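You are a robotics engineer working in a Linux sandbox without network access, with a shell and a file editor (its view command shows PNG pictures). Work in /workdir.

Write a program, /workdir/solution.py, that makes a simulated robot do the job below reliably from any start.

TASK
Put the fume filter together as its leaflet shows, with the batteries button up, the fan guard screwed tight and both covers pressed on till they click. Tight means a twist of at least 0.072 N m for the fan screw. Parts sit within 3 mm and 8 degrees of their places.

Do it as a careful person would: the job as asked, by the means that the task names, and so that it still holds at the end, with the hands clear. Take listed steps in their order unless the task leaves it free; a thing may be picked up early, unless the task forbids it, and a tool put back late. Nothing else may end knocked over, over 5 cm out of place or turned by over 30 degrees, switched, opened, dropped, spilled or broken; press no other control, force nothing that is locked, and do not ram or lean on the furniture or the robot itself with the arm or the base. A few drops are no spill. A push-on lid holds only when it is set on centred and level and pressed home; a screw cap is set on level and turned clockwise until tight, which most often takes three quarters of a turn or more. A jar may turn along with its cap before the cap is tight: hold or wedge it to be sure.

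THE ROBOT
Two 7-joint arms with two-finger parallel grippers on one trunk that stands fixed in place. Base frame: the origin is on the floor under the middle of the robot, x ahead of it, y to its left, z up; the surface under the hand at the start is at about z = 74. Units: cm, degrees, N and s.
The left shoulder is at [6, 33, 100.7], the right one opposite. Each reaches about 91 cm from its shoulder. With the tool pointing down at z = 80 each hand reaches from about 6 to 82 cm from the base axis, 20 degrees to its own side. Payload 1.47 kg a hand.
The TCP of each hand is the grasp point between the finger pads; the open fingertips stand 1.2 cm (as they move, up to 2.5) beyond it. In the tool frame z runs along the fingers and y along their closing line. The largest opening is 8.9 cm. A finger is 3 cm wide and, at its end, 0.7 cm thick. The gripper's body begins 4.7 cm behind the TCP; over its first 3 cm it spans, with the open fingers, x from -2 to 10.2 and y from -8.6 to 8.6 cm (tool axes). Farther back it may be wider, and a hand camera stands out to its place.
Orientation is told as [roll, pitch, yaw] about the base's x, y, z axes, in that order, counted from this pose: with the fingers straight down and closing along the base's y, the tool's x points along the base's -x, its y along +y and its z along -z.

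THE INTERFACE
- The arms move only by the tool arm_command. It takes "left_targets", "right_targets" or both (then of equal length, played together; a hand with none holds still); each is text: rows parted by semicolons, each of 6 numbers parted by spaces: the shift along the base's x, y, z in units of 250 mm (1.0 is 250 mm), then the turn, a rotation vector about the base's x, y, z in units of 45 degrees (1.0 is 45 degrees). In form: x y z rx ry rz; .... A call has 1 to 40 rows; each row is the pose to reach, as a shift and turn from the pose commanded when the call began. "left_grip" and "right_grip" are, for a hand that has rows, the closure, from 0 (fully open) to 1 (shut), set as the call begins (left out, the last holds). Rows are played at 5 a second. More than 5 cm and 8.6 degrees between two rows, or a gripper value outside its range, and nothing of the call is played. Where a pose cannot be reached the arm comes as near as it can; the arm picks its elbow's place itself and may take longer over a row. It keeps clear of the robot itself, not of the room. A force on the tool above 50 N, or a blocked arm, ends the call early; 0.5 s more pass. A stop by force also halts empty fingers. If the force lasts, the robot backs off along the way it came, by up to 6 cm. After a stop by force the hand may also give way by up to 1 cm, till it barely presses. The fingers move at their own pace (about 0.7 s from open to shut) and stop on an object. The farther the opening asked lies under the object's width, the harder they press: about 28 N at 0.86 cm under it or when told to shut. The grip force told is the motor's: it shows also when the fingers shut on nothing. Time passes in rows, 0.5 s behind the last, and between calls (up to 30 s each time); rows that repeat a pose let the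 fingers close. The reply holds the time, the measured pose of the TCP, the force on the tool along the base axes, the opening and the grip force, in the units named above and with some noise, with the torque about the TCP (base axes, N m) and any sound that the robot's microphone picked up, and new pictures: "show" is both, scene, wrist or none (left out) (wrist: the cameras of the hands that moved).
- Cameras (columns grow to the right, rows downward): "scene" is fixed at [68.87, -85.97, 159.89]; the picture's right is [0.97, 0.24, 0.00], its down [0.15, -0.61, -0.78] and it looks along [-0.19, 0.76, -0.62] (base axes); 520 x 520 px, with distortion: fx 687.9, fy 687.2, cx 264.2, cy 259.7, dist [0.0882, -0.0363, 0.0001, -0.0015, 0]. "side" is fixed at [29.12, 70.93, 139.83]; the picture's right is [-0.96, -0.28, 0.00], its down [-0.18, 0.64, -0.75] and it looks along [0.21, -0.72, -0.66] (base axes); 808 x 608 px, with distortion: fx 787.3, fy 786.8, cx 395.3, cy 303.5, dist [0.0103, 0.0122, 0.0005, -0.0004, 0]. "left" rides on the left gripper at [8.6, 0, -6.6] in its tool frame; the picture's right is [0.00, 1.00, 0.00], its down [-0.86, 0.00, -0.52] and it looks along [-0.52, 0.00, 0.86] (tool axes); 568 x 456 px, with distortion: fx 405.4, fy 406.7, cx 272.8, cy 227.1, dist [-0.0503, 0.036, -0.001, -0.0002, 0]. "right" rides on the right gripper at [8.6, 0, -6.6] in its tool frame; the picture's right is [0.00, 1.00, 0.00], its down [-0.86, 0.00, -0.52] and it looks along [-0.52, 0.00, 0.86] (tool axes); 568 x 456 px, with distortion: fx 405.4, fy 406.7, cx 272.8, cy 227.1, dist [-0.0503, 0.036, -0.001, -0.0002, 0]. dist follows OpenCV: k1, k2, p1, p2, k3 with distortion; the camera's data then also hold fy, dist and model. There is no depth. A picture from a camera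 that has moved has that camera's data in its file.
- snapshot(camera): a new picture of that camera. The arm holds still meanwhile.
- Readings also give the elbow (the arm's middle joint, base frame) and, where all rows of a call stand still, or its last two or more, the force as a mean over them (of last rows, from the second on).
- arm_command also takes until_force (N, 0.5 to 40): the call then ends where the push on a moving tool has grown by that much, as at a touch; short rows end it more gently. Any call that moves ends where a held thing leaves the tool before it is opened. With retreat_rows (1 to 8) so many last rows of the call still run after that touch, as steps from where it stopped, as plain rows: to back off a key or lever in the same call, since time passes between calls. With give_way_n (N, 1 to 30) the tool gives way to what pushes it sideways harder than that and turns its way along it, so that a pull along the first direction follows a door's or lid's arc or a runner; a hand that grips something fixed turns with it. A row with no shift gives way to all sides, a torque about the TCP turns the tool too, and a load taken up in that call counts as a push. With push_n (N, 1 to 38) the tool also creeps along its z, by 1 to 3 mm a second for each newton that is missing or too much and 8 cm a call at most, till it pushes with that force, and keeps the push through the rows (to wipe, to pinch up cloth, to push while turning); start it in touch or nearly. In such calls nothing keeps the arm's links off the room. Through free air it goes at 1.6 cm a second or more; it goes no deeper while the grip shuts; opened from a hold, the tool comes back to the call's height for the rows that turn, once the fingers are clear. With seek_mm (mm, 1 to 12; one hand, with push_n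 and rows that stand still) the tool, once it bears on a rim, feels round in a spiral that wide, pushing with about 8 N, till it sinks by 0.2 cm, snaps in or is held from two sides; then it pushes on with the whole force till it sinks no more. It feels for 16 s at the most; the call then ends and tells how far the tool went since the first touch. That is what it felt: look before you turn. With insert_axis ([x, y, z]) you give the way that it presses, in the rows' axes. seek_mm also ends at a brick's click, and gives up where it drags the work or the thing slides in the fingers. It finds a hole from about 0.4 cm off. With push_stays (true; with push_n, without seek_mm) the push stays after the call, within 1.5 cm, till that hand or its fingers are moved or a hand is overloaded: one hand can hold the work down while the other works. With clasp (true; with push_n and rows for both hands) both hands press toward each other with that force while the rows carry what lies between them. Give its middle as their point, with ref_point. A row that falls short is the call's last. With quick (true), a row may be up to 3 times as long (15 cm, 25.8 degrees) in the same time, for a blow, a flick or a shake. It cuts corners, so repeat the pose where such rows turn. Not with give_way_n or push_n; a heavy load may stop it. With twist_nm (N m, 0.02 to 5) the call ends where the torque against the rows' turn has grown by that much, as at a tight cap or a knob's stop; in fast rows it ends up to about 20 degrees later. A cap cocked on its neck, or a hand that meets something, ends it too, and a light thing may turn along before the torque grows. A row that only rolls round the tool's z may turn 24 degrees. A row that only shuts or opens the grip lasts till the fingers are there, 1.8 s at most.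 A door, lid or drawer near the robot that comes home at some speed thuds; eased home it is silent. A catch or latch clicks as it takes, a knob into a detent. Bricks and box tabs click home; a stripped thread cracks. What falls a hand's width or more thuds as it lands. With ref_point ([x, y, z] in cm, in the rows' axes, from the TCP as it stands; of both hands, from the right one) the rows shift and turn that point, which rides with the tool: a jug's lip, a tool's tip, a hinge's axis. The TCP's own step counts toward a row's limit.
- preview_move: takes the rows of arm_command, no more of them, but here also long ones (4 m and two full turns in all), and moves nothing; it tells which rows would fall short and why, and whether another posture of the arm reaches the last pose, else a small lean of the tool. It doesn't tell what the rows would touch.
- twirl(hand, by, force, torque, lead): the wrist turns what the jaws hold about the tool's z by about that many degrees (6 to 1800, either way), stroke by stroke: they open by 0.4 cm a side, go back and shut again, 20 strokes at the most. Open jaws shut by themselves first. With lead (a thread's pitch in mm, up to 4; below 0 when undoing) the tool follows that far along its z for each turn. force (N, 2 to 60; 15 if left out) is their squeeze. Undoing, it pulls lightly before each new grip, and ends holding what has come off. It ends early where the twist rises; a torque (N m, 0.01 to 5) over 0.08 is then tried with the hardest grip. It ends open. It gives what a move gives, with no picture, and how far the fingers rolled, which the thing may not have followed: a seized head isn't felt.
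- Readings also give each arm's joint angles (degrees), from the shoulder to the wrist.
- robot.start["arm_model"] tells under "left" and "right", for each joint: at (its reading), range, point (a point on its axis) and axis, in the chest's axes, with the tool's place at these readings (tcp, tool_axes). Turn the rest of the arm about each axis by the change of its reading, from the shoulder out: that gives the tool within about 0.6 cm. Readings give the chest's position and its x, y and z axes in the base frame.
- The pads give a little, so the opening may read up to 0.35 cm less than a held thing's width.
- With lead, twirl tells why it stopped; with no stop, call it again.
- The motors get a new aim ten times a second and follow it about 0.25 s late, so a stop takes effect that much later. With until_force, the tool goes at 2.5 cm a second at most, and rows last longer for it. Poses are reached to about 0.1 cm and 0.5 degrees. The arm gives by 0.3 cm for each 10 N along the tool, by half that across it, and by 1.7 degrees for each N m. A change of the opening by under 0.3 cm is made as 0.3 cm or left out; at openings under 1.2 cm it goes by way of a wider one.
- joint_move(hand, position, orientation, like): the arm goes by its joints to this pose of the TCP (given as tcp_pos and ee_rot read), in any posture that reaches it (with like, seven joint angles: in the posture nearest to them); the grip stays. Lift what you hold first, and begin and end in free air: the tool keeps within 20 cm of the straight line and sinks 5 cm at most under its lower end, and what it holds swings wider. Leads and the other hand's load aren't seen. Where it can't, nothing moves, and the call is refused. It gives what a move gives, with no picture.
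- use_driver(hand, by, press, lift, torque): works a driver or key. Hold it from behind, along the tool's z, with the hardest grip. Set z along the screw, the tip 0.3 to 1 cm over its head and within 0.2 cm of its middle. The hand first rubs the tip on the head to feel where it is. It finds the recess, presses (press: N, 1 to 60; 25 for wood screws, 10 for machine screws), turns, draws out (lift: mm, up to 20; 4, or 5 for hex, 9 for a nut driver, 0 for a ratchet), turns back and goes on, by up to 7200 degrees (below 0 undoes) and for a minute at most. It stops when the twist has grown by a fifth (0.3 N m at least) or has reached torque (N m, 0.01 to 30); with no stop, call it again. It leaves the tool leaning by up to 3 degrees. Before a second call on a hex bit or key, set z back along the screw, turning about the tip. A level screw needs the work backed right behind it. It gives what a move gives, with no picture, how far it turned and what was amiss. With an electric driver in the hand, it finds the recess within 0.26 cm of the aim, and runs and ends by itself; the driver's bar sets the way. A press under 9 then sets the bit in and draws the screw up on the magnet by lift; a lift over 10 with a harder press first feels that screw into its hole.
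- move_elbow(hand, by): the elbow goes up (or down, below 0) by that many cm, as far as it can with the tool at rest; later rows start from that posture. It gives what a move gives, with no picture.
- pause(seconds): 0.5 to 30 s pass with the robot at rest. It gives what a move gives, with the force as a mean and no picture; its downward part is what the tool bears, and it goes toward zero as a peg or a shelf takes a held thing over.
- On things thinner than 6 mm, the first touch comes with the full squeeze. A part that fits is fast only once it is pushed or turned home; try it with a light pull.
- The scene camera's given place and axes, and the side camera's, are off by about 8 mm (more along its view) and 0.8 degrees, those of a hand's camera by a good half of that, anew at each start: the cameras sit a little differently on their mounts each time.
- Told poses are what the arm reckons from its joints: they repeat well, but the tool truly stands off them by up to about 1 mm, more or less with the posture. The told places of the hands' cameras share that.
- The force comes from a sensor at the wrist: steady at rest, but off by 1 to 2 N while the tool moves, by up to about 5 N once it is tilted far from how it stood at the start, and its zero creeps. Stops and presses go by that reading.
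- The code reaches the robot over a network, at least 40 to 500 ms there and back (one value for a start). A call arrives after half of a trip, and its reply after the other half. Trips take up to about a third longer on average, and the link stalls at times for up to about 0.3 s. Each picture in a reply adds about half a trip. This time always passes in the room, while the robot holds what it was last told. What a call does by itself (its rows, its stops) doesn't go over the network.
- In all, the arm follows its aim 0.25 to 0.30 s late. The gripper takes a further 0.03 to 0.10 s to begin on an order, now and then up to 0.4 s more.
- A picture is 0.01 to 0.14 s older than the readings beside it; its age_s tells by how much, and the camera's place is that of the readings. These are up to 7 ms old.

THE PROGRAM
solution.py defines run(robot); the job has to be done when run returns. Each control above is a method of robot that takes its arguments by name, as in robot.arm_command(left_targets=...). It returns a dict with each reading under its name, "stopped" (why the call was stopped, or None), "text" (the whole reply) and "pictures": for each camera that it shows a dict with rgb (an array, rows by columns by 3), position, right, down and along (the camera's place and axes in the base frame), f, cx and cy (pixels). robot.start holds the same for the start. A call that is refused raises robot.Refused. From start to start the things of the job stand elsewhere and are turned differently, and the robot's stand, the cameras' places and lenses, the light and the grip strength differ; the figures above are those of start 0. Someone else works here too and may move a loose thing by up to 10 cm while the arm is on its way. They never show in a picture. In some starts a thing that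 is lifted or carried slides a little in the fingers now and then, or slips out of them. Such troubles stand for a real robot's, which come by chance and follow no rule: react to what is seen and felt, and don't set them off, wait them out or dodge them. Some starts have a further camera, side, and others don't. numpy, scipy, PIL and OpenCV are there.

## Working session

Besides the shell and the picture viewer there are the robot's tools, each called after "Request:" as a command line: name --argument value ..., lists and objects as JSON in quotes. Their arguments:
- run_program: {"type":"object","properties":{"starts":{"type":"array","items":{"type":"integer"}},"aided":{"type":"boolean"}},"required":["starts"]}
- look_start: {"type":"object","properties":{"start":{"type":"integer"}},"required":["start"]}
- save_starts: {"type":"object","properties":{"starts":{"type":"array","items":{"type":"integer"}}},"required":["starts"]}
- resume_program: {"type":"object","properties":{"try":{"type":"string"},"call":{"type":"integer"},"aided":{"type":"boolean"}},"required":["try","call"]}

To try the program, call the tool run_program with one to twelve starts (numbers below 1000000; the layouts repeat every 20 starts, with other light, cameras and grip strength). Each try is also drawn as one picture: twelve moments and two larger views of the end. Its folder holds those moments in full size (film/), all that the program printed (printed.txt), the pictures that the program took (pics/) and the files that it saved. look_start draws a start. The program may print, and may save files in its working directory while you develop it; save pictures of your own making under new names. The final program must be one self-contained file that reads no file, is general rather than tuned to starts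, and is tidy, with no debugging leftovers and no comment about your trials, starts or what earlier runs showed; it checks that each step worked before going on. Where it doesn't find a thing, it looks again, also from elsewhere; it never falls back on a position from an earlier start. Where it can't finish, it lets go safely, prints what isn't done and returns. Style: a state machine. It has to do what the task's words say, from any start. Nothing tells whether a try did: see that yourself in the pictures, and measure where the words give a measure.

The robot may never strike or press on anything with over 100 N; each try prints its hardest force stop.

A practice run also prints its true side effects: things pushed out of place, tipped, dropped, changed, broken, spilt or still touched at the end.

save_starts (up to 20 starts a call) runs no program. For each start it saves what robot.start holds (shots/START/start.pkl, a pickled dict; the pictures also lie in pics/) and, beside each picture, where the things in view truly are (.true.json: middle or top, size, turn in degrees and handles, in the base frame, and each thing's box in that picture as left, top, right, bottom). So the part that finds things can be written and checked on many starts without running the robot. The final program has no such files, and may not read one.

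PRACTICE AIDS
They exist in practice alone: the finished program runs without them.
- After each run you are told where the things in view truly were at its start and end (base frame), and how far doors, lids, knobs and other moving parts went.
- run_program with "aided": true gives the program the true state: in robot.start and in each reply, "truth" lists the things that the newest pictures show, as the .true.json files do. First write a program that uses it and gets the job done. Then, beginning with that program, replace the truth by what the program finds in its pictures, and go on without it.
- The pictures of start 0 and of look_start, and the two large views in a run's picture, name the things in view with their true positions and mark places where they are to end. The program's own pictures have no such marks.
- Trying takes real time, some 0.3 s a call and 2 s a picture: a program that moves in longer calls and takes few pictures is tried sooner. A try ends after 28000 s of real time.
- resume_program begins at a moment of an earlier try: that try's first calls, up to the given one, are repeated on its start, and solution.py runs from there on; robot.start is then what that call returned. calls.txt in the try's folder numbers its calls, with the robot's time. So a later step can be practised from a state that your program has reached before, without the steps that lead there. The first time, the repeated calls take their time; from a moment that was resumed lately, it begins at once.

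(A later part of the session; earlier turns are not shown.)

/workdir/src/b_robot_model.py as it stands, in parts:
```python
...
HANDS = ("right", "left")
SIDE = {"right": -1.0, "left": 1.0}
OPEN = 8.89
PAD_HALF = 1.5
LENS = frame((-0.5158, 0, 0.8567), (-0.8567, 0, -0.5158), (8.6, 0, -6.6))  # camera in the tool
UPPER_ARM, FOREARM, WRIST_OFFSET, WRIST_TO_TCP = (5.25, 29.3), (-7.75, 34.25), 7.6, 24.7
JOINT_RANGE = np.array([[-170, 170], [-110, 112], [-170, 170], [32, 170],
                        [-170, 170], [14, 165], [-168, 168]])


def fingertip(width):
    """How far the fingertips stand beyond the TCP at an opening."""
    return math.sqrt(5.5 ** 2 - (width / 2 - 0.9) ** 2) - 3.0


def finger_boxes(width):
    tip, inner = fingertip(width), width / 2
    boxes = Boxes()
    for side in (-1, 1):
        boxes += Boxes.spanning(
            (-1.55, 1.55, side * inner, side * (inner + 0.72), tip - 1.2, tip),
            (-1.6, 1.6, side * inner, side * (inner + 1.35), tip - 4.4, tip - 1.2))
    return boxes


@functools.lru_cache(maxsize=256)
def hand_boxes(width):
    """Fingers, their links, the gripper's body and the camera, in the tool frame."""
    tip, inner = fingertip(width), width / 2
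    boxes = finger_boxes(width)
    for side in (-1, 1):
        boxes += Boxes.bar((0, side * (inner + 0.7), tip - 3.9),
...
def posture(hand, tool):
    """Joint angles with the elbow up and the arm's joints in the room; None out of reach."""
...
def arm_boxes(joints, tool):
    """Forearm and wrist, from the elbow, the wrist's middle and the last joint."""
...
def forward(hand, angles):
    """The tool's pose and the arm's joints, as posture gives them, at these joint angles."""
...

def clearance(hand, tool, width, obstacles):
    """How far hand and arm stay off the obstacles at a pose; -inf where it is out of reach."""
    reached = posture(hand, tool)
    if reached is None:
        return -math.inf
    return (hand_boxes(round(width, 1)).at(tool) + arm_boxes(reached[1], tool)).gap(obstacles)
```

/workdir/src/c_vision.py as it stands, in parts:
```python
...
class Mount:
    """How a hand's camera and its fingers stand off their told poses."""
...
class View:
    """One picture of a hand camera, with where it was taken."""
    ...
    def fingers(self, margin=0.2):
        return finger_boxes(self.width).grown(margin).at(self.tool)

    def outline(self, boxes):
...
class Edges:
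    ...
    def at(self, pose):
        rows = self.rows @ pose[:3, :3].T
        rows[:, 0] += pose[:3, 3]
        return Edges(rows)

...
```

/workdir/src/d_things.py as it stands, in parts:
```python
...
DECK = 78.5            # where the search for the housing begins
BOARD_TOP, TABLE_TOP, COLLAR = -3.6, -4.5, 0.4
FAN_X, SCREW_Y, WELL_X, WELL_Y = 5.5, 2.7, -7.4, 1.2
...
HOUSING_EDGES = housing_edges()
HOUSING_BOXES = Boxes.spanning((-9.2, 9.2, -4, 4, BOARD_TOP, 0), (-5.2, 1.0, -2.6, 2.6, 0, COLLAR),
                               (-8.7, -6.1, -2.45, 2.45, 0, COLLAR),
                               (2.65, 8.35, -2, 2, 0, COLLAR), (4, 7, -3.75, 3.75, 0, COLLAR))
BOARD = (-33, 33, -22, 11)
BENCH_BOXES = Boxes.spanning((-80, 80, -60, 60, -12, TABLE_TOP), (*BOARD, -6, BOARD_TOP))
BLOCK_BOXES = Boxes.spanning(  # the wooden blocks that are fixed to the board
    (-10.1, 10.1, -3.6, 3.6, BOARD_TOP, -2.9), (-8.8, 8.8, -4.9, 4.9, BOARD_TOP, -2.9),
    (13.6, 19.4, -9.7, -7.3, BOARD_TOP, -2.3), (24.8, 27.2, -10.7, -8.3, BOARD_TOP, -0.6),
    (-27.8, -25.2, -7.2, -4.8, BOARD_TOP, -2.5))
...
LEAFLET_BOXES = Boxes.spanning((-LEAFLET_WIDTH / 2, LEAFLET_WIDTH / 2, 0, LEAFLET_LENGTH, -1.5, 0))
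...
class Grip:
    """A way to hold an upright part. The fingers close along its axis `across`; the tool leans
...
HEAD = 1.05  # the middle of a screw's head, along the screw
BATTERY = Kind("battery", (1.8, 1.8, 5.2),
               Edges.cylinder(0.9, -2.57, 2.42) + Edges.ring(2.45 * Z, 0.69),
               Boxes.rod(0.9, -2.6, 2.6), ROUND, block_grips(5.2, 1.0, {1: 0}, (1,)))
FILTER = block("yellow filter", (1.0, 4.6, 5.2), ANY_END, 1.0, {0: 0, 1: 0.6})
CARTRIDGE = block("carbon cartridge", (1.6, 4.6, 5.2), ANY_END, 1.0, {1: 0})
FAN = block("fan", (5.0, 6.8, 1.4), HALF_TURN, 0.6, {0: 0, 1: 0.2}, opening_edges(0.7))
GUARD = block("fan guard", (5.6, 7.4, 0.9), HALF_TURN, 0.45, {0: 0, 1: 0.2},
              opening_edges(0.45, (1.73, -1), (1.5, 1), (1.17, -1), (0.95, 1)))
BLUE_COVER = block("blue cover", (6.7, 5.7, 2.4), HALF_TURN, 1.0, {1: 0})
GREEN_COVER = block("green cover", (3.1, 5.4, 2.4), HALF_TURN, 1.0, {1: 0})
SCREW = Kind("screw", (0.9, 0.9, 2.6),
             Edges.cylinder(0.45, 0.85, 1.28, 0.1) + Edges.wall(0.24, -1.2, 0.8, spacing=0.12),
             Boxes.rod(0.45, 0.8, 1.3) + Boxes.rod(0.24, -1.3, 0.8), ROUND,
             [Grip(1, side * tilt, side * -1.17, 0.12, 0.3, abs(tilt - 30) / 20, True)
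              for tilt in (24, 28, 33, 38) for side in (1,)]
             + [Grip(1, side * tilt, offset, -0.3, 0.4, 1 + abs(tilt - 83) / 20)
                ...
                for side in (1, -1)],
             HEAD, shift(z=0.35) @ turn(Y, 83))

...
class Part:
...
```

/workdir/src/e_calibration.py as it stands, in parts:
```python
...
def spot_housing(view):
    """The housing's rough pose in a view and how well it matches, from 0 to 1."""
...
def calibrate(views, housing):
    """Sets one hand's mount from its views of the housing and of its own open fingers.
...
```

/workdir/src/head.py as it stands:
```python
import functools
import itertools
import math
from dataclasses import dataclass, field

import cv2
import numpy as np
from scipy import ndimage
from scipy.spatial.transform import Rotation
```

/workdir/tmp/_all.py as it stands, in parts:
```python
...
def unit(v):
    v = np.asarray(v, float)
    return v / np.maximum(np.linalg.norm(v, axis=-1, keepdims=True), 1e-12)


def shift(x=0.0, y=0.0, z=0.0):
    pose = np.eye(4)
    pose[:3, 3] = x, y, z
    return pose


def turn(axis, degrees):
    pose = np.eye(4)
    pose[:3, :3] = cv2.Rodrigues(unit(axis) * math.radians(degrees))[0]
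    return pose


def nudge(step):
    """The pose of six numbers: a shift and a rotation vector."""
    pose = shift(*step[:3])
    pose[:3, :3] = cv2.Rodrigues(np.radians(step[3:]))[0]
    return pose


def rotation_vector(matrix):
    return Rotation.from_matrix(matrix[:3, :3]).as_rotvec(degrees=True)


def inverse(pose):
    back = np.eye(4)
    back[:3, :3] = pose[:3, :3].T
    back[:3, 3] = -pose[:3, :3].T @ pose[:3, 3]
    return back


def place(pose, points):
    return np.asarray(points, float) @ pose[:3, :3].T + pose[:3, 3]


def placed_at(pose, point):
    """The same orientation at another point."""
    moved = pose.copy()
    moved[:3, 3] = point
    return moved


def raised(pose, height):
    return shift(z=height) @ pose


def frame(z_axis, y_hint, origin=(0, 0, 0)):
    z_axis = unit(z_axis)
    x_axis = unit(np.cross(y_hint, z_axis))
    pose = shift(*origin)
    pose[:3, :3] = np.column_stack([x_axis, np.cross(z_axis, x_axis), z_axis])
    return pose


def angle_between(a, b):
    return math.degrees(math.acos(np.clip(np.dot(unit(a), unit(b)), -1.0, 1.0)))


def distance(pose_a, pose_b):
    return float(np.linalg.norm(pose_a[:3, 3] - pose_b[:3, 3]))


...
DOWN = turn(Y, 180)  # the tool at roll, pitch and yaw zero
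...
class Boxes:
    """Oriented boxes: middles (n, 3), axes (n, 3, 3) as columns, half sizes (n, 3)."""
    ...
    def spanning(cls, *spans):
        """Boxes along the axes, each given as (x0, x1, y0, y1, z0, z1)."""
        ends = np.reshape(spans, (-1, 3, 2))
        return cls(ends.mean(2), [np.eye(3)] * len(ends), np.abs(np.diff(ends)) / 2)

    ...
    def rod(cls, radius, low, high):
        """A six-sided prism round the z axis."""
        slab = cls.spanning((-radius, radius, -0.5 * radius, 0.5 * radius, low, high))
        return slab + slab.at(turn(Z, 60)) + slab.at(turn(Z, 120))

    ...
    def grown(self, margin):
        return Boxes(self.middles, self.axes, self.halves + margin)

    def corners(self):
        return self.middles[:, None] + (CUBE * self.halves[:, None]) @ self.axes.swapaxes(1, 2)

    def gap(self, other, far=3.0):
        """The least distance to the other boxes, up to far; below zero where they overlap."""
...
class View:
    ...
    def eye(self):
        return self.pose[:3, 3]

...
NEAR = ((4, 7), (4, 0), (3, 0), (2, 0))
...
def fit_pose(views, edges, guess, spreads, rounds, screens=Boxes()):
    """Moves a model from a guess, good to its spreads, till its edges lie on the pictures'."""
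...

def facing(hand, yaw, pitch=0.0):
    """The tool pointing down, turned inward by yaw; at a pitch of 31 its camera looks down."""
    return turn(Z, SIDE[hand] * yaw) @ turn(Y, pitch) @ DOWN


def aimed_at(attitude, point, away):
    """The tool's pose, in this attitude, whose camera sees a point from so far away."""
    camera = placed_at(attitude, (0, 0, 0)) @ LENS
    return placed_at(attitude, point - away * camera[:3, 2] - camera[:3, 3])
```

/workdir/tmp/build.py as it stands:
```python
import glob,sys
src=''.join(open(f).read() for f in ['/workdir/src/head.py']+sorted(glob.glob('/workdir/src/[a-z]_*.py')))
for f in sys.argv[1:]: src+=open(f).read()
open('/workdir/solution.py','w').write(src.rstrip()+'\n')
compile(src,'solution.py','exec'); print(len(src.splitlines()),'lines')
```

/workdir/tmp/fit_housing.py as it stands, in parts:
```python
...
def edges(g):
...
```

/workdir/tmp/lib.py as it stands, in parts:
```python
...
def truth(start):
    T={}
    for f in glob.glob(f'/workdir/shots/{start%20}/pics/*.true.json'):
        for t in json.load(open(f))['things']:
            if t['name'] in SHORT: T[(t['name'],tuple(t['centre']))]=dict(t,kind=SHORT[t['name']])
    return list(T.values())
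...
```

```bash
cd /workdir; python3 - <<'EOF'
p='src/d_things.py'; s=open(p).read()
a=s.index("             [Grip(1, side * tilt, side * -1.17"); b=s.index("             HEAD, shift(z=0.35)")
s=s[:a]+'''             [Grip(1, tilt, -1.17, 0.15, 0.3, abs(tilt - 30) / 20, True) for tilt in (24, 28, 33, 38)]
             + [Grip(1, side * tilt, side * offset, 0.1, 0.45, 1 + abs(tilt - 83) / 20 + abs(offset) / 4)
                for tilt, offset in ((83, 0), (83, 0.8), (83, -0.8), (60, -1.1), (105, 1.1))
                for side in (1, -1)],
'''+s[b:]
open(p,'w').write(s)
p='src/b_robot_model.py'; s=open(p).read()
a=s.index('def clearance')
s=s[:a]
s=s.replace('''@functools.lru_cache(maxsize=256)
def hand_boxes(width):
    """Fingers, their links, the gripper's body and the camera, in the tool frame."""
    tip, inner = fingertip(width), width / 2
    boxes = finger_boxes(width)
''','''@functools.lru_cache(maxsize=256)
def hand_boxes(width):
    """The fingers' links, the gripper's body and the camera, in the tool frame."""
    tip, inner = fingertip(width), width / 2
    boxes = Boxes()
''').replace('def finger_boxes(width):','@functools.lru_cache(maxsize=256)\ndef finger_boxes(width):')
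s=s.replace("PAD_HALF = 1.5\n","")
s=s.replace("def fingertip(width):",'''ARM_BASES = Boxes.spanning((-2, 14, 25, 41, 60, 108), (-2, 14, -41, -25, 60, 108), (-12, 14, -45, 45, 0, 75))


def fingertip(width):''').replace("[-168, 168]])\n\n\nARM","[-168, 168]])\nARM")
open(p,'w').write(s)
p='src/c_vision.py'; s=open(p).read()
s=s.replace('''        return finger_boxes(self.width).grown(margin).at(self.tool)
''','''        inner, tip = self.width / 2, fingertip(self.width)
        links = Boxes.spanning(*((-1.6, 1.6, side * inner, side * (inner + 2), tip - 6, tip - 3.5)
                                 for side in (-1, 1)))
        return (finger_boxes(self.width) + links).grown(margin).at(self.tool)
''')
open(p,'w').write(s)
p='src/g_arm.py'; s=open(p).read()
a=s.index('def facing')
tail=s[a:]
open('src/b_robot_model.py','a').write(tail)
EOF
cat > src/f_planning.py <<'EOF'
# --------------------------------------------------------------------------- planning

TRAVEL_HEIGHT = 6.7  # over the board: clear of any part that stands on it


class Trouble(Exception):
    """A step did not work out."""


class World:
    """What is known of the bench."""

    def __init__(self):
        self.housing = self.leaflet = None
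        self.parts = []

    def level(self, height):
        return self.housing[2, 3] + height

    def floor(self, points, margin=0.5):
        """The height of the board, or beside it of the table, under each point."""
        x, y, _ = place(inverse(self.housing), points).T
        over = ((x > BOARD[0] - margin) & (x < BOARD[1] + margin)
                & (y > BOARD[2] - margin) & (y < BOARD[3] + margin))
        return self.level(np.where(over, BOARD_TOP, TABLE_TOP))

    def things(self, without=None):
        """All that stands on the bench."""
        boxes = (HOUSING_BOXES + BLOCK_BOXES).at(self.housing) + LEAFLET_BOXES.at(self.leaflet)
        return sum((part.boxes for part in self.parts if part is not without), boxes)


class Space:
    """The room that one hand has among the things."""

    def __init__(self, world, hand, without=None):
        self.world, self.hand = world, hand
        self.things = world.things(without)
        self.solids = self.things + BENCH_BOXES.at(world.housing) + ARM_BASES

    def room(self, tool, width, load=Boxes(), enough=1.0):
        """The gap that hand, load and arm keep beyond their margins; -inf out of reach."""
        reached = posture(self.hand, tool)
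        if reached is None:
            return -math.inf
        width = round(width, 1)
        room = (finger_boxes(width) + load).at(tool).gap(self.things, enough)
        if room > 0:
            room = min(room, hand_boxes(width).at(tool).gap(self.solids, enough + 0.4) - 0.4)
        if room > 0:
            room = min(room, arm_boxes(reached[1], tool).gap(self.things, enough + 1) - 1)
        return room

    def room_along(self, poses, width, load=Boxes()):
        room = 1.0
        for pose in poses:
            room = min(room, self.room(pose, width, load))
            if room <= 0:
                break
        return room

    def between(self, start, end, step=2.5):
        """Poses on the straight way from start to end, turning as the joints would;
        None where the arm cannot follow them."""
        ends = [posture(self.hand, pose) for pose in (start, end)]
        if None in ends:
            return None
        first, last = ends[0][0], ends[1][0]
        count = math.ceil(max(distance(start, end) / step, 1e-6))
        while True:
            poses = [placed_at(forward(self.hand, first + share * (last - first))[0],
                               start[:3, 3] + share * (end[:3, 3] - start[:3, 3]))
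                     for share in np.arange(1, count) / count] + [end]
            if np.linalg.norm(rotation_vector(end @ inverse(start))) < 3 and np.abs(last - first).max() < 150:
                poses = straight(start, end, count)
            swing = max(np.linalg.norm(rotation_vector(b @ inverse(a)))
                        for a, b in zip([start] + poses, poses))
            if swing < 8:
                break
            count = math.ceil(count * swing / 7.5)
        postures = [ends[0]] + [posture(self.hand, pose) for pose in poses]
        if any(reached is None for reached in postures):
            return None
        return poses if np.abs(np.diff([angles for angles, _ in postures], axis=0)).max() < 30 else None

    def route(self, start, end, width, load=Boxes()):
        """Legs of poses that lead from start to end over the things, or None."""
        if posture(self.hand, end) is None:
            return None
        wanted = 0.7 * max(0.01, min(self.room(pose, width, load) for pose in (start, end)))
        shoulder = np.array([6.0, 33 * SIDE[self.hand], 0.0])
        low = [(finger_boxes(round(width, 1)) + load).at(pose).corners()[..., 2].min()
               for pose in (start, end)]
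        for rise, back in sorted(itertools.product((0, 3, 6, 10, 15), (0, 4, 9, 16)), key=sum):
            level = self.world.level(BOARD_TOP + TRAVEL_HEIGHT + rise)
            stops = [raised(pose, max(0.0, level - under)) for pose, under in zip((start, end), low)]
            stops = [shift(*back * unit((shoulder - pose[:3, 3]) * (1, 0.5, 0))) @ pose for pose in stops]
            legs = [self.between(a, b, 4.0) for a, b in zip([start] + stops, stops + [end])
                    if not np.allclose(a, b, atol=1e-3)]
            if None not in legs and all(self.room_along(leg, width, load) >= wanted for leg in legs):
                return legs
        return None


def straight(start, end, count):
    """So many poses on the shortest way from start to end, the last at end."""
    spin, way = rotation_vector(end @ inverse(start)), end[:3, 3] - start[:3, 3]
    return [placed_at(nudge(np.r_[0, 0, 0, spin * share]) @ start, start[:3, 3] + way * share)
            for share in np.arange(1, count + 1) / count]


@dataclass
class Transfer:
    """How one hand takes a part and puts it somewhere."""
    hand: str
    part: Part
    take: np.ndarray   # the tool's pose when the fingers shut
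    hover: np.ndarray  # the tool's pose from which the part is looked at first
    put: np.ndarray    # the tool's pose when the fingers open again
    width: float
    opening: float
    cost: float


class Planner:
    """Finds grips and places for one part."""

    def __init__(self, world, part, tools):
        self.world, self.part, self.kind, self.tools = world, part, part.kind, tools
        self.spaces = {hand: Space(world, hand, part) for hand in HANDS}

    def holding(self, pose, grip, depth):
        """The tool's pose on the part at a pose."""
        width = self.kind.size[grip.across]
        return (pose @ frame(-Z, (X, Y)[grip.across], self.kind.anchor * Z) @ turn(Y, -grip.tilt)
                @ shift(-grip.offset, 0, depth - fingertip(width)))

    def deepest(self, pose, grip, level=None):
        """How deep the fingers may go on the part at a pose before they meet what is under it."""
        tool, width = self.holding(pose, grip, 0), self.kind.size[grip.across]
        tips = np.r_[finger_boxes(width).at(tool).corners()[::2].reshape(-1, 3),
                     finger_boxes(min(OPEN, width + 1)).at(tool).corners()[::2].reshape(-1, 3)]
        gaps = tips[:, 2] - (self.world.floor(tips) if level is None else level)
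        if tool[2, 2] > -0.3:
            return -math.inf
        return min(grip.most, (gaps.min() - (0.0 if self.kind is SCREW else 0.17)) / -tool[2, 2])

    def hover(self, take, width):
        hover = take @ shift(z=-6.5)
        lowest = finger_boxes(width).at(hover).corners()[..., 2].min()
        return raised(hover, max(0.0, self.world.level(BOARD_TOP + TRAVEL_HEIGHT) - lowest))

    def takes(self, hand, pose, grip, most):
        """The ways to take the part at a pose with a grip: (cost, depth, take, hover, opening)."""
        space, width, ways = self.spaces[hand], self.kind.size[grip.across], []
        for variant in (pose @ spin for spin in self.kind.turns):
            depth = min(most, self.deepest(variant, grip))
            take = self.holding(variant, grip, max(depth, grip.least))
            if depth < grip.least or abs(take[2, 1]) > (0.13 if self.kind.is_round else 0.45):
                continue
            for spare in (1.8, 0.9):
                opening = min(OPEN, width + spare)
                hover = self.hover(take, opening)
                room = space.room(take, opening)
                if room > 0.2:
                    room = min(room, space.room(take, width), space.room(raised(take, 3.0), width),
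                               space.room_along(straight(take, hover, 3), opening))
                if room > 0.2 and opening - width > 0.8:
                    ways.append((2.8 - room - spare + (most - depth) + self.effort(hand, hover),
                                 depth, take, hover, opening))
                    break
                if room == -math.inf:
                    break
        return sorted(ways, key=lambda way: way[0])

    def effort(self, hand, pose):
        """A small cost for poses far from where the hand is, or near the end of its reach."""
        angles = posture(hand, pose)[0]
        tight = np.clip(1 - np.minimum(angles - JOINT_RANGE[:, 0], JOINT_RANGE[:, 1] - angles) / 15, 0, 1)
        now = self.tools[hand]
        return (0.6 * tight.sum() + min(distance(pose, now), 10) / 60
                + min(np.linalg.norm(rotation_vector(pose @ inverse(now))), 90) / 300)

    def puts(self, hand, poses, grip, depth):
        """The ways to put the part at one of the poses: (cost, put)."""
        space, width, ways = self.spaces[hand], self.kind.size[grip.across], []
        for pose in poses:
            put = self.holding(pose, grip, depth)
            room = space.room(put, width)
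            if room > 0.08:
                room = min(room, space.room_along([put, raised(put, 2.5), raised(put, 5)],
                                                  min(OPEN, width + 0.7)))
            if room > 0.08:
                ways.append((1 - room + self.effort(hand, put) / 2, put))
        return sorted(ways, key=lambda way: way[0])

    def transfers(self, pose, goals, grips, level=None):
        """Transfers from a pose to one of the goals: the best for each hand and grip."""
        for grip in sorted(grips, key=lambda grip: grip.cost):
            most = min(grip.most if level == -math.inf else self.deepest(goals[0], grip, level), grip.most)
            for hand in HANDS if most >= grip.least else ():
                for cost, depth, take, hover, opening in self.takes(hand, pose, grip, most)[:1]:
                    for more, put in self.puts(hand, goals, grip, depth)[:1]:
                        yield Transfer(hand, self.part, take, hover, put, self.kind.size[grip.across],
                                       opening, grip.cost + cost + more)

    def fitting(self, seat, pose=None):
        """The best transfer straight into a seat of the housing, or None."""
        goals = [self.world.housing @ seat @ spin for spin in self.kind.turns
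                 if spin[2, 2] > 0]
        level = -math.inf if self.kind is SCREW else self.world.level(COLLAR + 0.05)
        found = self.transfers(self.part.pose if pose is None else pose, goals,
                               [grip for grip in self.kind.grips if grip.fits], level)
        return min(found, key=lambda transfer: transfer.cost, default=None)

    def spots(self):
        """Free places on the board, the roomiest near the housing first."""
        things, found = self.spaces["right"].things, []
        probe = Boxes.rod(0.5, 0.2, 3.0)
        reach = math.hypot(*self.kind.size[:2]) / 2
        for x, y in itertools.product(range(-24, 25, 3), range(-18, 8, 3)):
            spot = self.world.housing @ shift(x, y, BOARD_TOP)
            room = probe.at(spot).gap(things, 7.0) - reach
            if room > 1.0:
                found.append((math.hypot(x, y + 12) / 6 - min(room, 4.5), spot))
        spots = []
        for _, spot in sorted(found, key=lambda entry: entry[0]):
            if all(distance(spot, other) > 5 for other in spots):
                spots.append(spot)
        return spots[:10]

    def staging(self, seat):
        """A transfer to a free place from which the part can best be fitted, or None."""
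        fallback = None
        for spot in self.spots():
            rests = [spot @ turn(Z, yaw) @ self.kind.rest for yaw in range(0, 360, 30)]
            upright = self.kind.is_round and self.kind is not SCREW
            follows = [self.fitting(seat, rest) for rest in rests[:1 if upright else 12 if self.kind is SCREW else 6]]
            costs = [follow.cost if follow else math.inf for follow in follows] * (12 // len(follows))
            good = [rest for rest, cost in zip(rests, costs) if cost < min(costs) + 0.5]
            found = list(itertools.islice(self.transfers(self.part.pose, good or rests, self.kind.grips), 6))
            best = min(found, key=lambda transfer: transfer.cost, default=None)
            if best and good:
                return best
            if best and not fallback and distance(spot, self.part.pose) > 5:
                fallback = best
        return fallback


EOF
cat > src/g_arm.py <<'EOF'
# --------------------------------------------------------------------------- moving

class Arm:
    """One arm: keeps track of the commanded pose and moves by absolute poses."""

    def __init__(self, robot, hand):
        self.robot, self.hand, self.mount = robot, hand, Mount()
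        self.reading = robot.start
        self.commanded = self.told

    def read(self, name):
        return self.reading[f"{self.hand}_{name}"]

    @property
    def told(self):
        pose = shift(*self.read("tcp_pos"))
        pose[:3, :3] = Rotation.from_euler("xyz", self.read("ee_rot"), degrees=True).as_matrix()
        return pose @ DOWN

    @property
    def tool(self):
        return self.told @ self.mount.tool

    @property
    def aim(self):
        return self.commanded @ self.mount.tool

    @property
    def width(self):
        return self.read("grip_width")

    def call(self, control, **arguments):
        self.reading = getattr(self.robot, control)(**arguments)
        trace(self, control, arguments)  #DEV
        return self.reading["stopped"]

    def play(self, poses, opening=None, **options):
        """Plays poses as rows. Returns why the call was stopped, or None."""
        poses = [pose @ inverse(self.mount.tool) for pose in poses]
        rows = [np.r_[(pose[:3, 3] - self.commanded[:3, 3]) / 25,
                      rotation_vector(pose @ inverse(self.commanded)) / 45] for pose in poses]
        options[f"{self.hand}_targets"] = ";".join(" ".join(f"{v:.6f}" for v in row) for row in rows)
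        if opening is not None:
            options[f"{self.hand}_grip"] = float(np.clip(1 - opening / OPEN, 0, 1))
        stopped = self.call("arm_command", **options)
        strayed = stopped or distance(self.told, poses[-1]) > 1.5 or "push_n" in options
        self.commanded = self.told if strayed else poses[-1]
        return stopped

    def glide(self, target, step=3.0, rest=0, **options):
        """Goes straight to a pose, step cm a row, and stays there for rest rows."""
        spin = np.linalg.norm(rotation_vector(target @ inverse(self.aim)))
        count = math.ceil(max(distance(target, self.aim) / step, spin / 7, 1e-6))
        return self.play(straight(self.aim, target, min(count, 40 - rest)) + [target] * rest, **options)

    def follow(self, legs):
        """Plays the legs of a route, coming to rest at each corner."""
        poses = [pose for leg in legs for pose in leg + leg[-1:]]
        for first in range(0, len(poses), 40):
            stopped = self.play(poses[first:first + 40])
            if stopped:
                return stopped
        return None

    def steer(self, target, steps=3, **options):
        """Goes to a pose in a few calls, each making up for what the one before fell short."""
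        for pose in straight(self.tool, target, steps):
            stopped = self.glide(pose @ inverse(self.tool) @ self.aim, 0.5, **options)
            if stopped:
                return stopped
        return None

    def set_opening(self, opening):
        return self.play([self.aim], opening)

    def swing(self, target):
        """Goes by the joints to a pose in free air, in the posture that was planned."""
        told = target @ inverse(self.mount.tool)
        angles = Rotation.from_matrix((told @ inverse(DOWN))[:3, :3]).as_euler("xyz", degrees=True)
        stopped = self.call("joint_move", hand=self.hand, position=told[:3, 3].tolist(),
                            orientation=angles.tolist(), like=posture(self.hand, target)[0].tolist())
        self.commanded = self.told if stopped else told
        return stopped

    def look(self):
        view = View(self.robot.snapshot(camera=self.hand)["pictures"][self.hand], self.width, self.mount)
        trace(self, "look", view)  #DEV
        return view


EOF
cat >> tmp/lib.py <<'EOF'
KINDS={'battery':BATTERY,'yellow':FILTER,'carbon':CARTRIDGE,'fan':FAN,'guard':GUARD,'blue cover':BLUE_COVER,'green cover':GREEN_COVER,'screw':SCREW}
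def world_of(st,rng=np.random.default_rng(0)):
    T=truth(st); w=World(); H=[t for t in T if t['kind']=='H'][0]['centre']
    w.housing=shift(H[0],H[1],78.5)@turn(Z,-90); w.leaflet=w.housing@shift(0,14.0,TABLE_TOP)@turn(X,62)
    for t in T:
        if t['kind'] in KINDS and 'size' in t:
            k=KINDS[t['kind']]; P=shift(*t['centre'])@turn(Z,t['yaw'])
            if k is SCREW: P=shift(*t['centre'][:2],75.25)@turn(Z,rng.uniform(0,360))@turn(Y,83)
            elif k is BATTERY and t['tilt']>5: P=shift(*t['centre'])@turn(Z,0 if t['tilt']<80 else 180)@turn(Y,t['tilt'])
            elif k is CARTRIDGE and t['tilt']>5: P=P@turn(Y,t['tilt'])
            elif t['tilt']>5:
                c=place(inverse(w.housing),t['centre']); out=w.housing[:3,:3]@(X if abs(c[0])-33>c[1]-11 else Y)
                P=shift(*t['centre'])@turn(np.cross(Z,out),t['tilt'])@turn(Z,t['yaw'])
            w.parts.append(Part(k,P))
    return w
EOF
cat > tmp/t_plan.py <<'EOF'
from lib import *
import time
SEATS=[(BATTERY,shift(WELL_X,-WELL_Y,-.6)),(BATTERY,shift(WELL_X,WELL_Y,-.6)),(FILTER,shift(-4.4,0,-.6)),(CARTRIDGE,shift(-2.5,0,-.6)),(CARTRIDGE,shift(-.3,0,-.6)),(FAN,shift(5.5,0,.7)),(GUARD,shift(5.5,0,1.15)),(SCREW,shift(5.5,-2.7,1.6+1.3-.7)),(SCREW,shift(5.5,2.7,1.6+1.3-.7)),(BLUE_COVER,shift(-2.1,0,1.2)),(GREEN_COVER,shift(-7.4,0,1.2))]
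for st in map(int,sys.argv[1:]):
    w=world_of(st); tools={h:placed_at(facing(h,60),(28,SIDE[h]*50,105)) for h in HANDS}; out=[]; t0=time.time()
    for kind,seat in SEATS:
        parts=[p for p in w.parts if p.kind is kind and not p.fitted]
        if not parts: continue
        p=parts[0]; s=kind.name[:3]+':'
        for k in range(4):
            pl=Planner(w,p,tools); t=pl.fitting(seat); done=t is not None
            t=t or pl.staging(seat)
            if not t: s+='FAIL'; break
            sp=pl.spaces[t.hand]; hold=inverse(t.take)@p.pose
            r1=sp.route(tools[t.hand],t.hover,t.opening); r2=sp.route(raised(t.take,3),raised(t.put,5),t.width,kind.boxes.at(hold))
            s+=t.hand[0].upper() if done else t.hand[0]+f'({angle_between(t.take[:3,2],-Z):.0f})'
            s+=('' if r1 else '!1')+('' if r2 else '!2')
            p.pose=t.put@hold; tools[t.hand]=raised(t.put,5)
            if done: break
        p.fitted=True; p.pose=w.housing@seat
        if kind is SCREW: p.pose=raised(p.pose,-1)
        out.append(s)
    print(st,' '.join(out),round(time.time()-t0))
EOF
cd tmp; python3 t_plan.py 4 5 9
```

```text
4 bat:L bat:L yel:L car:L car:L fan:L fan:R scr:L scr:R blu:R gre:L 3
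5 bat:r(55)L bat:L yel:L car:L car:L fan:R fan:R scr:FAIL scr:r(0)R blu:L gre:L 29
9 bat:R bat:L yel:L car:L car:R fan:R fan:R scr:R scr:R blu:R gre:L 3
```

```bash
cd /workdir; cat > tmp/dev.py <<'EOF'
import pickle, os, time
np.set_printoptions(precision=3, suppress=True, linewidth=200)
LOG = None
CALLS = [0]
def note(*words):
    global LOG
    if LOG is None: LOG = open('log.txt', 'a')
    print(*words, file=LOG, flush=True)
def six(pose):
    return np.r_[pose[:3, 3], rotation_vector(pose)].round(3)
def trace(arm, control, arguments):
    CALLS[0] += 1
    if control == 'look':
        note(f'  #{CALLS[0]} look {arm.hand} w={arm.width}'); arguments.name = f'{CALLS[0]}{arm.hand[0]}'; return
    r = arm.reading
    opts = {k: (round(v, 3) if isinstance(v, float) else v) for k, v in arguments.items() if not k.endswith('targets') and k not in ('position', 'orientation', 'like', 'hand')}
    rows = arguments.get(arm.hand + '_targets', '').count(';') + 1
    extra = {k: v for k, v in r.items() if not k.startswith(('left_', 'right_', 'chest')) and k not in ('time', 'stopped', 'text', 'pictures', 'truth') and v}
    note(f"  #{CALLS[0]} t={r['time']:.1f} {arm.hand[0]} {control[:9]} n={rows} {opts} p={arm.read('tcp_pos')} r={arm.read('ee_rot')} f={arm.read('force')} w={arm.width} j3={arm.read('joint angles')[2]}", r['stopped'] or '', extra or '')
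EOF
cat > tmp/exp1.py <<'EOF'
KINDS={'green battery':BATTERY,'yellow dust filter':FILTER,'carbon cartridge':CARTRIDGE,'filter fan':FAN,'fan guard':GUARD,'blue cartridge cover':BLUE_COVER,'green battery cover':GREEN_COVER,'fan screw':SCREW}
def snap(hold, kind):
    """centre and square a held part between the pads"""
    axes = hold[:3, :3]
    if kind.is_round:
        old = axes[:, 2]; new = unit(old * (1, 0, 1))
    else:
        k = np.abs(axes[1]).argmax(); old = axes[:, k]; new = Y * np.sign(old[1])
    fix = nudge(np.r_[0, 0, 0, np.degrees(np.cross(old, new))])
    return placed_at(fix @ hold, hold[:3, 3] * (1, 0, 1))
class Exp:
    def __init__(self, robot):
        self.robot = robot; self.arms = {h: Arm(robot, h) for h in HANDS}; self.world = World(); self.H = {}
        self.active = None
    def parked(self, h): return placed_at(facing(h, 60), (28, SIDE[h] * 50, 105))
    def use(self, h):
        if self.active not in (None, h): self.travel(self.arms[self.active], self.parked(self.active))
        self.active = h
        if h in self.H: self.world.housing = self.H[h]
        return self.arms[h]
    def travel(self, arm, goal, part=None, hold=None):
        legs = Space(self.world, arm.hand, part).route(arm.aim, goal, arm.width, part.kind.boxes.at(hold) if hold is not None else Boxes())
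        if legs is None: raise Trouble('no route')
        return arm.follow(legs)
    def setup(self):
        w = self.world
        self.arms['left'].swing(self.parked('left'))
        arm = self.arms['right']
        arm.swing(aimed_at(facing('right', 90, 31), np.array([55, -6, DECK]), 32))
        w.housing, m = spot_housing(arm.look()); w.leaflet = w.housing @ shift(0, 13.5, TABLE_TOP) @ turn(X, 62)
        for h in HANDS:
            arm = self.use(h); views = []
            for yaw, pitch, d in ((90, 31, 28), (0, 0, 20), (90, 0, 18), (90, 31, 19), (180, 15, 20), (270, 0, 18)):
                try: self.travel(arm, aimed_at(facing(h, yaw, pitch), w.housing[:3, 3], d)); views.append(arm.look())
                except Trouble: note('no cal view', h, yaw, pitch)
            self.H[h] = w.housing = calibrate(views, w.housing)
            note('cal', h, six(arm.mount.camera), six(arm.mount.tool), six(w.housing))
        for t in self.robot.start['truth']:
            if t['name'] in KINDS and 'size' in t and not any(np.allclose(p.pose[:3,3], t['centre']) for p in w.parts):
                w.parts.append(Part(KINDS[t['name']], shift(*t['centre']) @ turn(Z, t['yaw'])))
    def tools(self): return {h: a.aim for h, a in self.arms.items()}
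    def screens(self, part):
        return sum((p.boxes for p in self.world.parts if p is not part), Boxes())
    def pick(self, part, seat):
        t = Planner(self.world, part, self.tools()).fitting(seat)
        if t is None: raise Trouble('no plan')
        arm = self.use(t.hand)
        arm.set_opening(t.opening); self.travel(arm, t.hover)
        grip = inverse(part.pose) @ t.take; goal = inverse(self.world.housing) @ t.put @ inverse(grip)
        v = arm.look()
        guess = placed_at(part.pose, (*part.pose[:2, 3], self.world.level(BOARD_TOP) + part.kind.size[2] / 2))
        f = fit_pose([v], part.kind.edges, guess, (.3, .3, .02, .1, .1, 2), NEAR + ((2, 0),), self.screens(part))
        note('seen', part.kind.name, six(inverse(guess) @ f.pose), round(f.share, 2), f.count)
        part.pose = f.pose
        arm.glide(part.pose @ grip, 1.0, until_force=4)
        note('at take', six(inverse(part.pose @ grip) @ arm.tool))
        arm.set_opening(t.width - 0.9)
        hold = snap(inverse(arm.tool) @ part.pose, part.kind)
        arm.glide(raised(arm.aim, 3), 1.5)
        return arm, t, hold, goal
    def fit(self, part, seat, entry):
        note('=====', part.kind.name)
        arm, t, hold, goal = self.pick(part, seat)
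        w = self.world
        lift = entry + 1.0 - (seat[2, 3] - part.kind.size[2] / 2)
        over = lambda H, up: raised(H @ goal @ inverse(hold), up)
        self.travel(arm, over(w.housing, lift), part, hold)
        v = arm.look()
        base = placed_at(np.eye(4), hold[:3, 3])
        g = fit_pose([v], part.kind.edges.at(inverse(base) @ hold), v.tool @ base, (.3, .03, .1, .2, 2, .2), NEAR + ((2, 0),))
        note('in hand', six(inverse(v.tool @ base) @ g.pose), round(g.share, 2), g.count)
        hold = inverse(v.tool) @ g.pose @ inverse(base) @ hold
        f = fit_pose([v], HOUSING_EDGES, w.housing, (.1, .1, .03, .05, .05, .2), NEAR[1:], self.screens(part) + part.kind.boxes.at(v.tool @ hold).grown(.1))
        note('housing', six(inverse(w.housing) @ f.pose), round(f.share, 2), f.count)
        H = f.pose
        where = lambda: six(inverse(H @ goal) @ arm.tool @ hold)
        note('hover', where())
        arm.steer(over(H, lift - .8), 3); note('low', where())
        s = arm.glide(over(H, lift - 1.6) @ inverse(arm.tool) @ arm.aim, .5, until_force=3); note('enter', where())
        if s:
            arm.look()
            arm.play([arm.aim], push_n=8, seek_mm=3); note('seek', where(), arm.reading['text'][-400:])
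        s = arm.glide(raised(arm.aim, -(where()[2] + 0.3)), .5, until_force=4); note('down', where())
        part.pose = arm.tool @ hold
        arm.set_opening(min(OPEN, t.width + .7))
        arm.glide(raised(arm.aim, 6), 2); v = arm.look()
        f = fit_pose([v], part.kind.edges, part.pose, (.2, .2, .3, 1, 1, 1), NEAR, HOUSING_BOXES.at(H).grown(-.02) + self.screens(part))
        note('after', six(inverse(H @ goal) @ f.pose), round(f.share, 2), f.count)
        part.fitted = True
        return arm
def save(e, name):
    pickle.dump((e.H, e.active, e.world.housing, e.world.leaflet, [(p.kind.name, p.pose, p.fitted) for p in e.world.parts], {h: (a.mount.camera, a.mount.tool, a.commanded) for h, a in e.arms.items()}, CALLS[0]), open(f'state_{CALLS[0]}.pkl', 'wb'))
    note('SAVED', CALLS[0], name)
def load(e, path):
    e.H, e.active, e.world.housing, e.world.leaflet, parts, arms, CALLS[0] = pickle.load(open(path, 'rb'))
    K = {k.name: k for k in KINDS.values()}
    e.world.parts = [Part(K[n], p, f) for n, p, f in parts]
    for h, (c, t, cmd) in arms.items(): e.arms[h].mount.camera, e.arms[h].mount.tool, e.arms[h].commanded = c, t, cmd
EOF
cat > tmp/run1.py <<'EOF'
def run(robot):
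    e = Exp(robot); e.setup(); save(e, 'setup')
    for kind, seat, entry in [(BATTERY,shift(WELL_X,-WELL_Y,-.6),.4),(BATTERY,shift(WELL_X,WELL_Y,-.6),.4),(FILTER,shift(-4.4,0,-.6),.4),(CARTRIDGE,shift(-2.5,0,-.6),.4),(CARTRIDGE,shift(-.3,0,-.6),.4),(FAN,shift(5.5,0,.7),.4),(GUARD,shift(5.5,0,1.15),1.4)]:
        part = [p for p in e.world.parts if p.kind is kind and not p.fitted][0]
        try: e.fit(part, seat, entry)
        except Trouble as t: note('TROUBLE', t); part.fitted = True
        save(e, kind.name)
EOF
python3 tmp/build.py tmp/dev.py tmp/exp1.py tmp/run1.py
```

```text
1213 lines
```

Request:
run_program --starts '[4,9]' --aided true

```text
start 4: the program ran to its end; ended at 256 s after 145 calls; force stops 0; side effects: none; picture: runs/009_start4/film.png
truly, at the start (base frame, cm): green battery middle [53.9, 17.4, 77.5], turned 15.0 degrees; green battery middle [47.7, 19.2, 77.5], turned 31.0 degrees; yellow dust filter middle [55.5, 34.0, 77.5], turned -90.0 degrees; carbon cartridge middle [48.0, 12.3, 77.5], turned -90.0 degrees; carbon cartridge middle [62.1, 35.4, 77.5], turned -41.0 degrees; filter fan middle [42.9, 1.9, 75.6], turned -71.0 degrees; fan guard middle [68.2, -20.1, 75.3], turned -108.0 degrees; fan screw middle [50.4, 2.6, 75.2], turned -30.0 degrees; fan screw middle [48.4, -15.1, 75.2], turned -21.0 degrees; green battery cover middle [63.9, 27.5, 76.1], turned 121.0 degrees; blue cartridge cover middle [42.9, 26.2, 76.1], turned -64.0 degrees; stubby screwdriver middle [52.0, -18.6, 79.7], turned 95.0 degrees; fume filter parts board middle [56.0, 7.5, 75.9], turned -90.0 degrees; fume filter housing middle [61.5, 7.5, 76.9], turned -90.0 degrees; folded teal t-shirt middle [57.6, 59.1, 76.9],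 turned -89.0 degrees; folded teal t-shirt middle [59.3, 59.6, 74.9], turned -91.0 degrees
truly, at the end (base frame, cm): green battery middle [60.3, 15.0, 77.9], turned 13.0 degrees; green battery middle [62.7, 15.0, 77.9], turned -59.0 degrees; yellow dust filter middle [61.5, 12.0, 77.9], turned -90.0 degrees; carbon cartridge middle [61.4, 10.1, 77.9], turned -90.0 degrees; carbon cartridge middle [61.4, 7.9, 77.9], turned -90.0 degrees; filter fan middle [61.5, 2.1, 79.2], turned -90.0 degrees; fan guard middle [61.4, 2.0, 79.8], turned -90.0 degrees; fan screw middle [50.3, 2.6, 75.2], turned -30.0 degrees; fan screw middle [48.3, -15.1, 75.2], turned -21.0 degrees; green battery cover middle [63.8, 27.6, 76.1], turned 120.0 degrees; blue cartridge cover middle [42.8, 26.3, 76.1], turned -64.0 degrees; fume filter housing middle [61.4, 7.6, 76.9], turned -90.0 degrees; fume filter parts board middle [55.9, 7.6, 75.9], turned -90.0 degrees; stubby screwdriver middle [51.9, -18.6, 79.7], turned 95.0 degrees; fume filter leaflet middle [85.5, 10.4, 87.3], turned -88.0 degrees; folded teal t-shirt middle [57.6, 59.1, 76.9], turned -89.0 degrees

start 9: the program ran to its end; ended at 271 s after 145 calls; force stops 0; side effects: none; picture: runs/009_start9/film.png
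truly, at the start (base frame, cm): green battery middle [41.9, 9.8, 77.5], turned -111.0 degrees; green battery middle [61.6, 27.0, 77.5], turned 136.0 degrees; yellow dust filter middle [45.5, 34.0, 77.5], turned -90.0 degrees; carbon cartridge middle [43.9, 27.1, 77.5], turned 38.0 degrees; carbon cartridge middle [33.8, 28.6, 77.5], turned 153.0 degrees; filter fan middle [32.2, -7.2, 75.6], turned 0.0 degrees; fan guard middle [54.0, -24.7, 75.3], turned -168.0 degrees; fan screw middle [46.5, -7.9, 75.2], turned -39.0 degrees; fan screw middle [34.3, -0.6, 75.2], turned 130.0 degrees; green battery cover middle [32.3, 36.2, 76.1], turned 55.0 degrees; blue cartridge cover middle [31.2, 12.7, 76.1], turned 150.0 degrees; stubby screwdriver middle [42.0, -18.7, 79.7], turned 95.0 degrees; fume filter housing middle [51.5, 7.5, 76.9], turned -90.0 degrees; fume filter parts board middle [46.0, 7.5, 75.9], turned -90.0 degrees; fume filter leaflet middle [76.4, 2.4, 87.3], turned -89.0 degrees
truly, at the end (base frame, cm): green battery middle [50.2, 14.9, 77.9], turned -100.0 degrees; green battery middle [52.6, 14.8, 77.9], turned 44.0 degrees; yellow dust filter middle [51.4, 11.8, 77.9], turned -90.0 degrees; carbon cartridge middle [51.4, 9.9, 77.9], turned 90.0 degrees; carbon cartridge middle [51.4, 7.8, 77.9], turned 90.0 degrees; filter fan middle [35.9, -14.5, 75.6], turned 0.0 degrees; fan guard middle [51.6, 2.0, 79.3], turned -90.0 degrees; fan screw middle [46.4, -7.9, 75.2], turned -39.0 degrees; fan screw middle [34.2, -0.7, 75.2], turned 130.0 degrees; green battery cover middle [32.2, 36.2, 76.1], turned 55.0 degrees; blue cartridge cover middle [31.2, 12.7, 76.1], turned 150.0 degrees; fume filter housing middle [51.4, 7.5, 76.9], turned -90.0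 degrees; fume filter parts board middle [46.0, 7.5, 75.9], turned -90.0 degrees; stubby screwdriver middle [42.0, -18.7, 79.7], turned 95.0 degrees; fume filter leaflet middle [76.4, 2.4, 87.3], turned -89.0 degrees; folded teal t-shirt middle [47.6, 59.1, 76.9], turned -89.0 degrees
```

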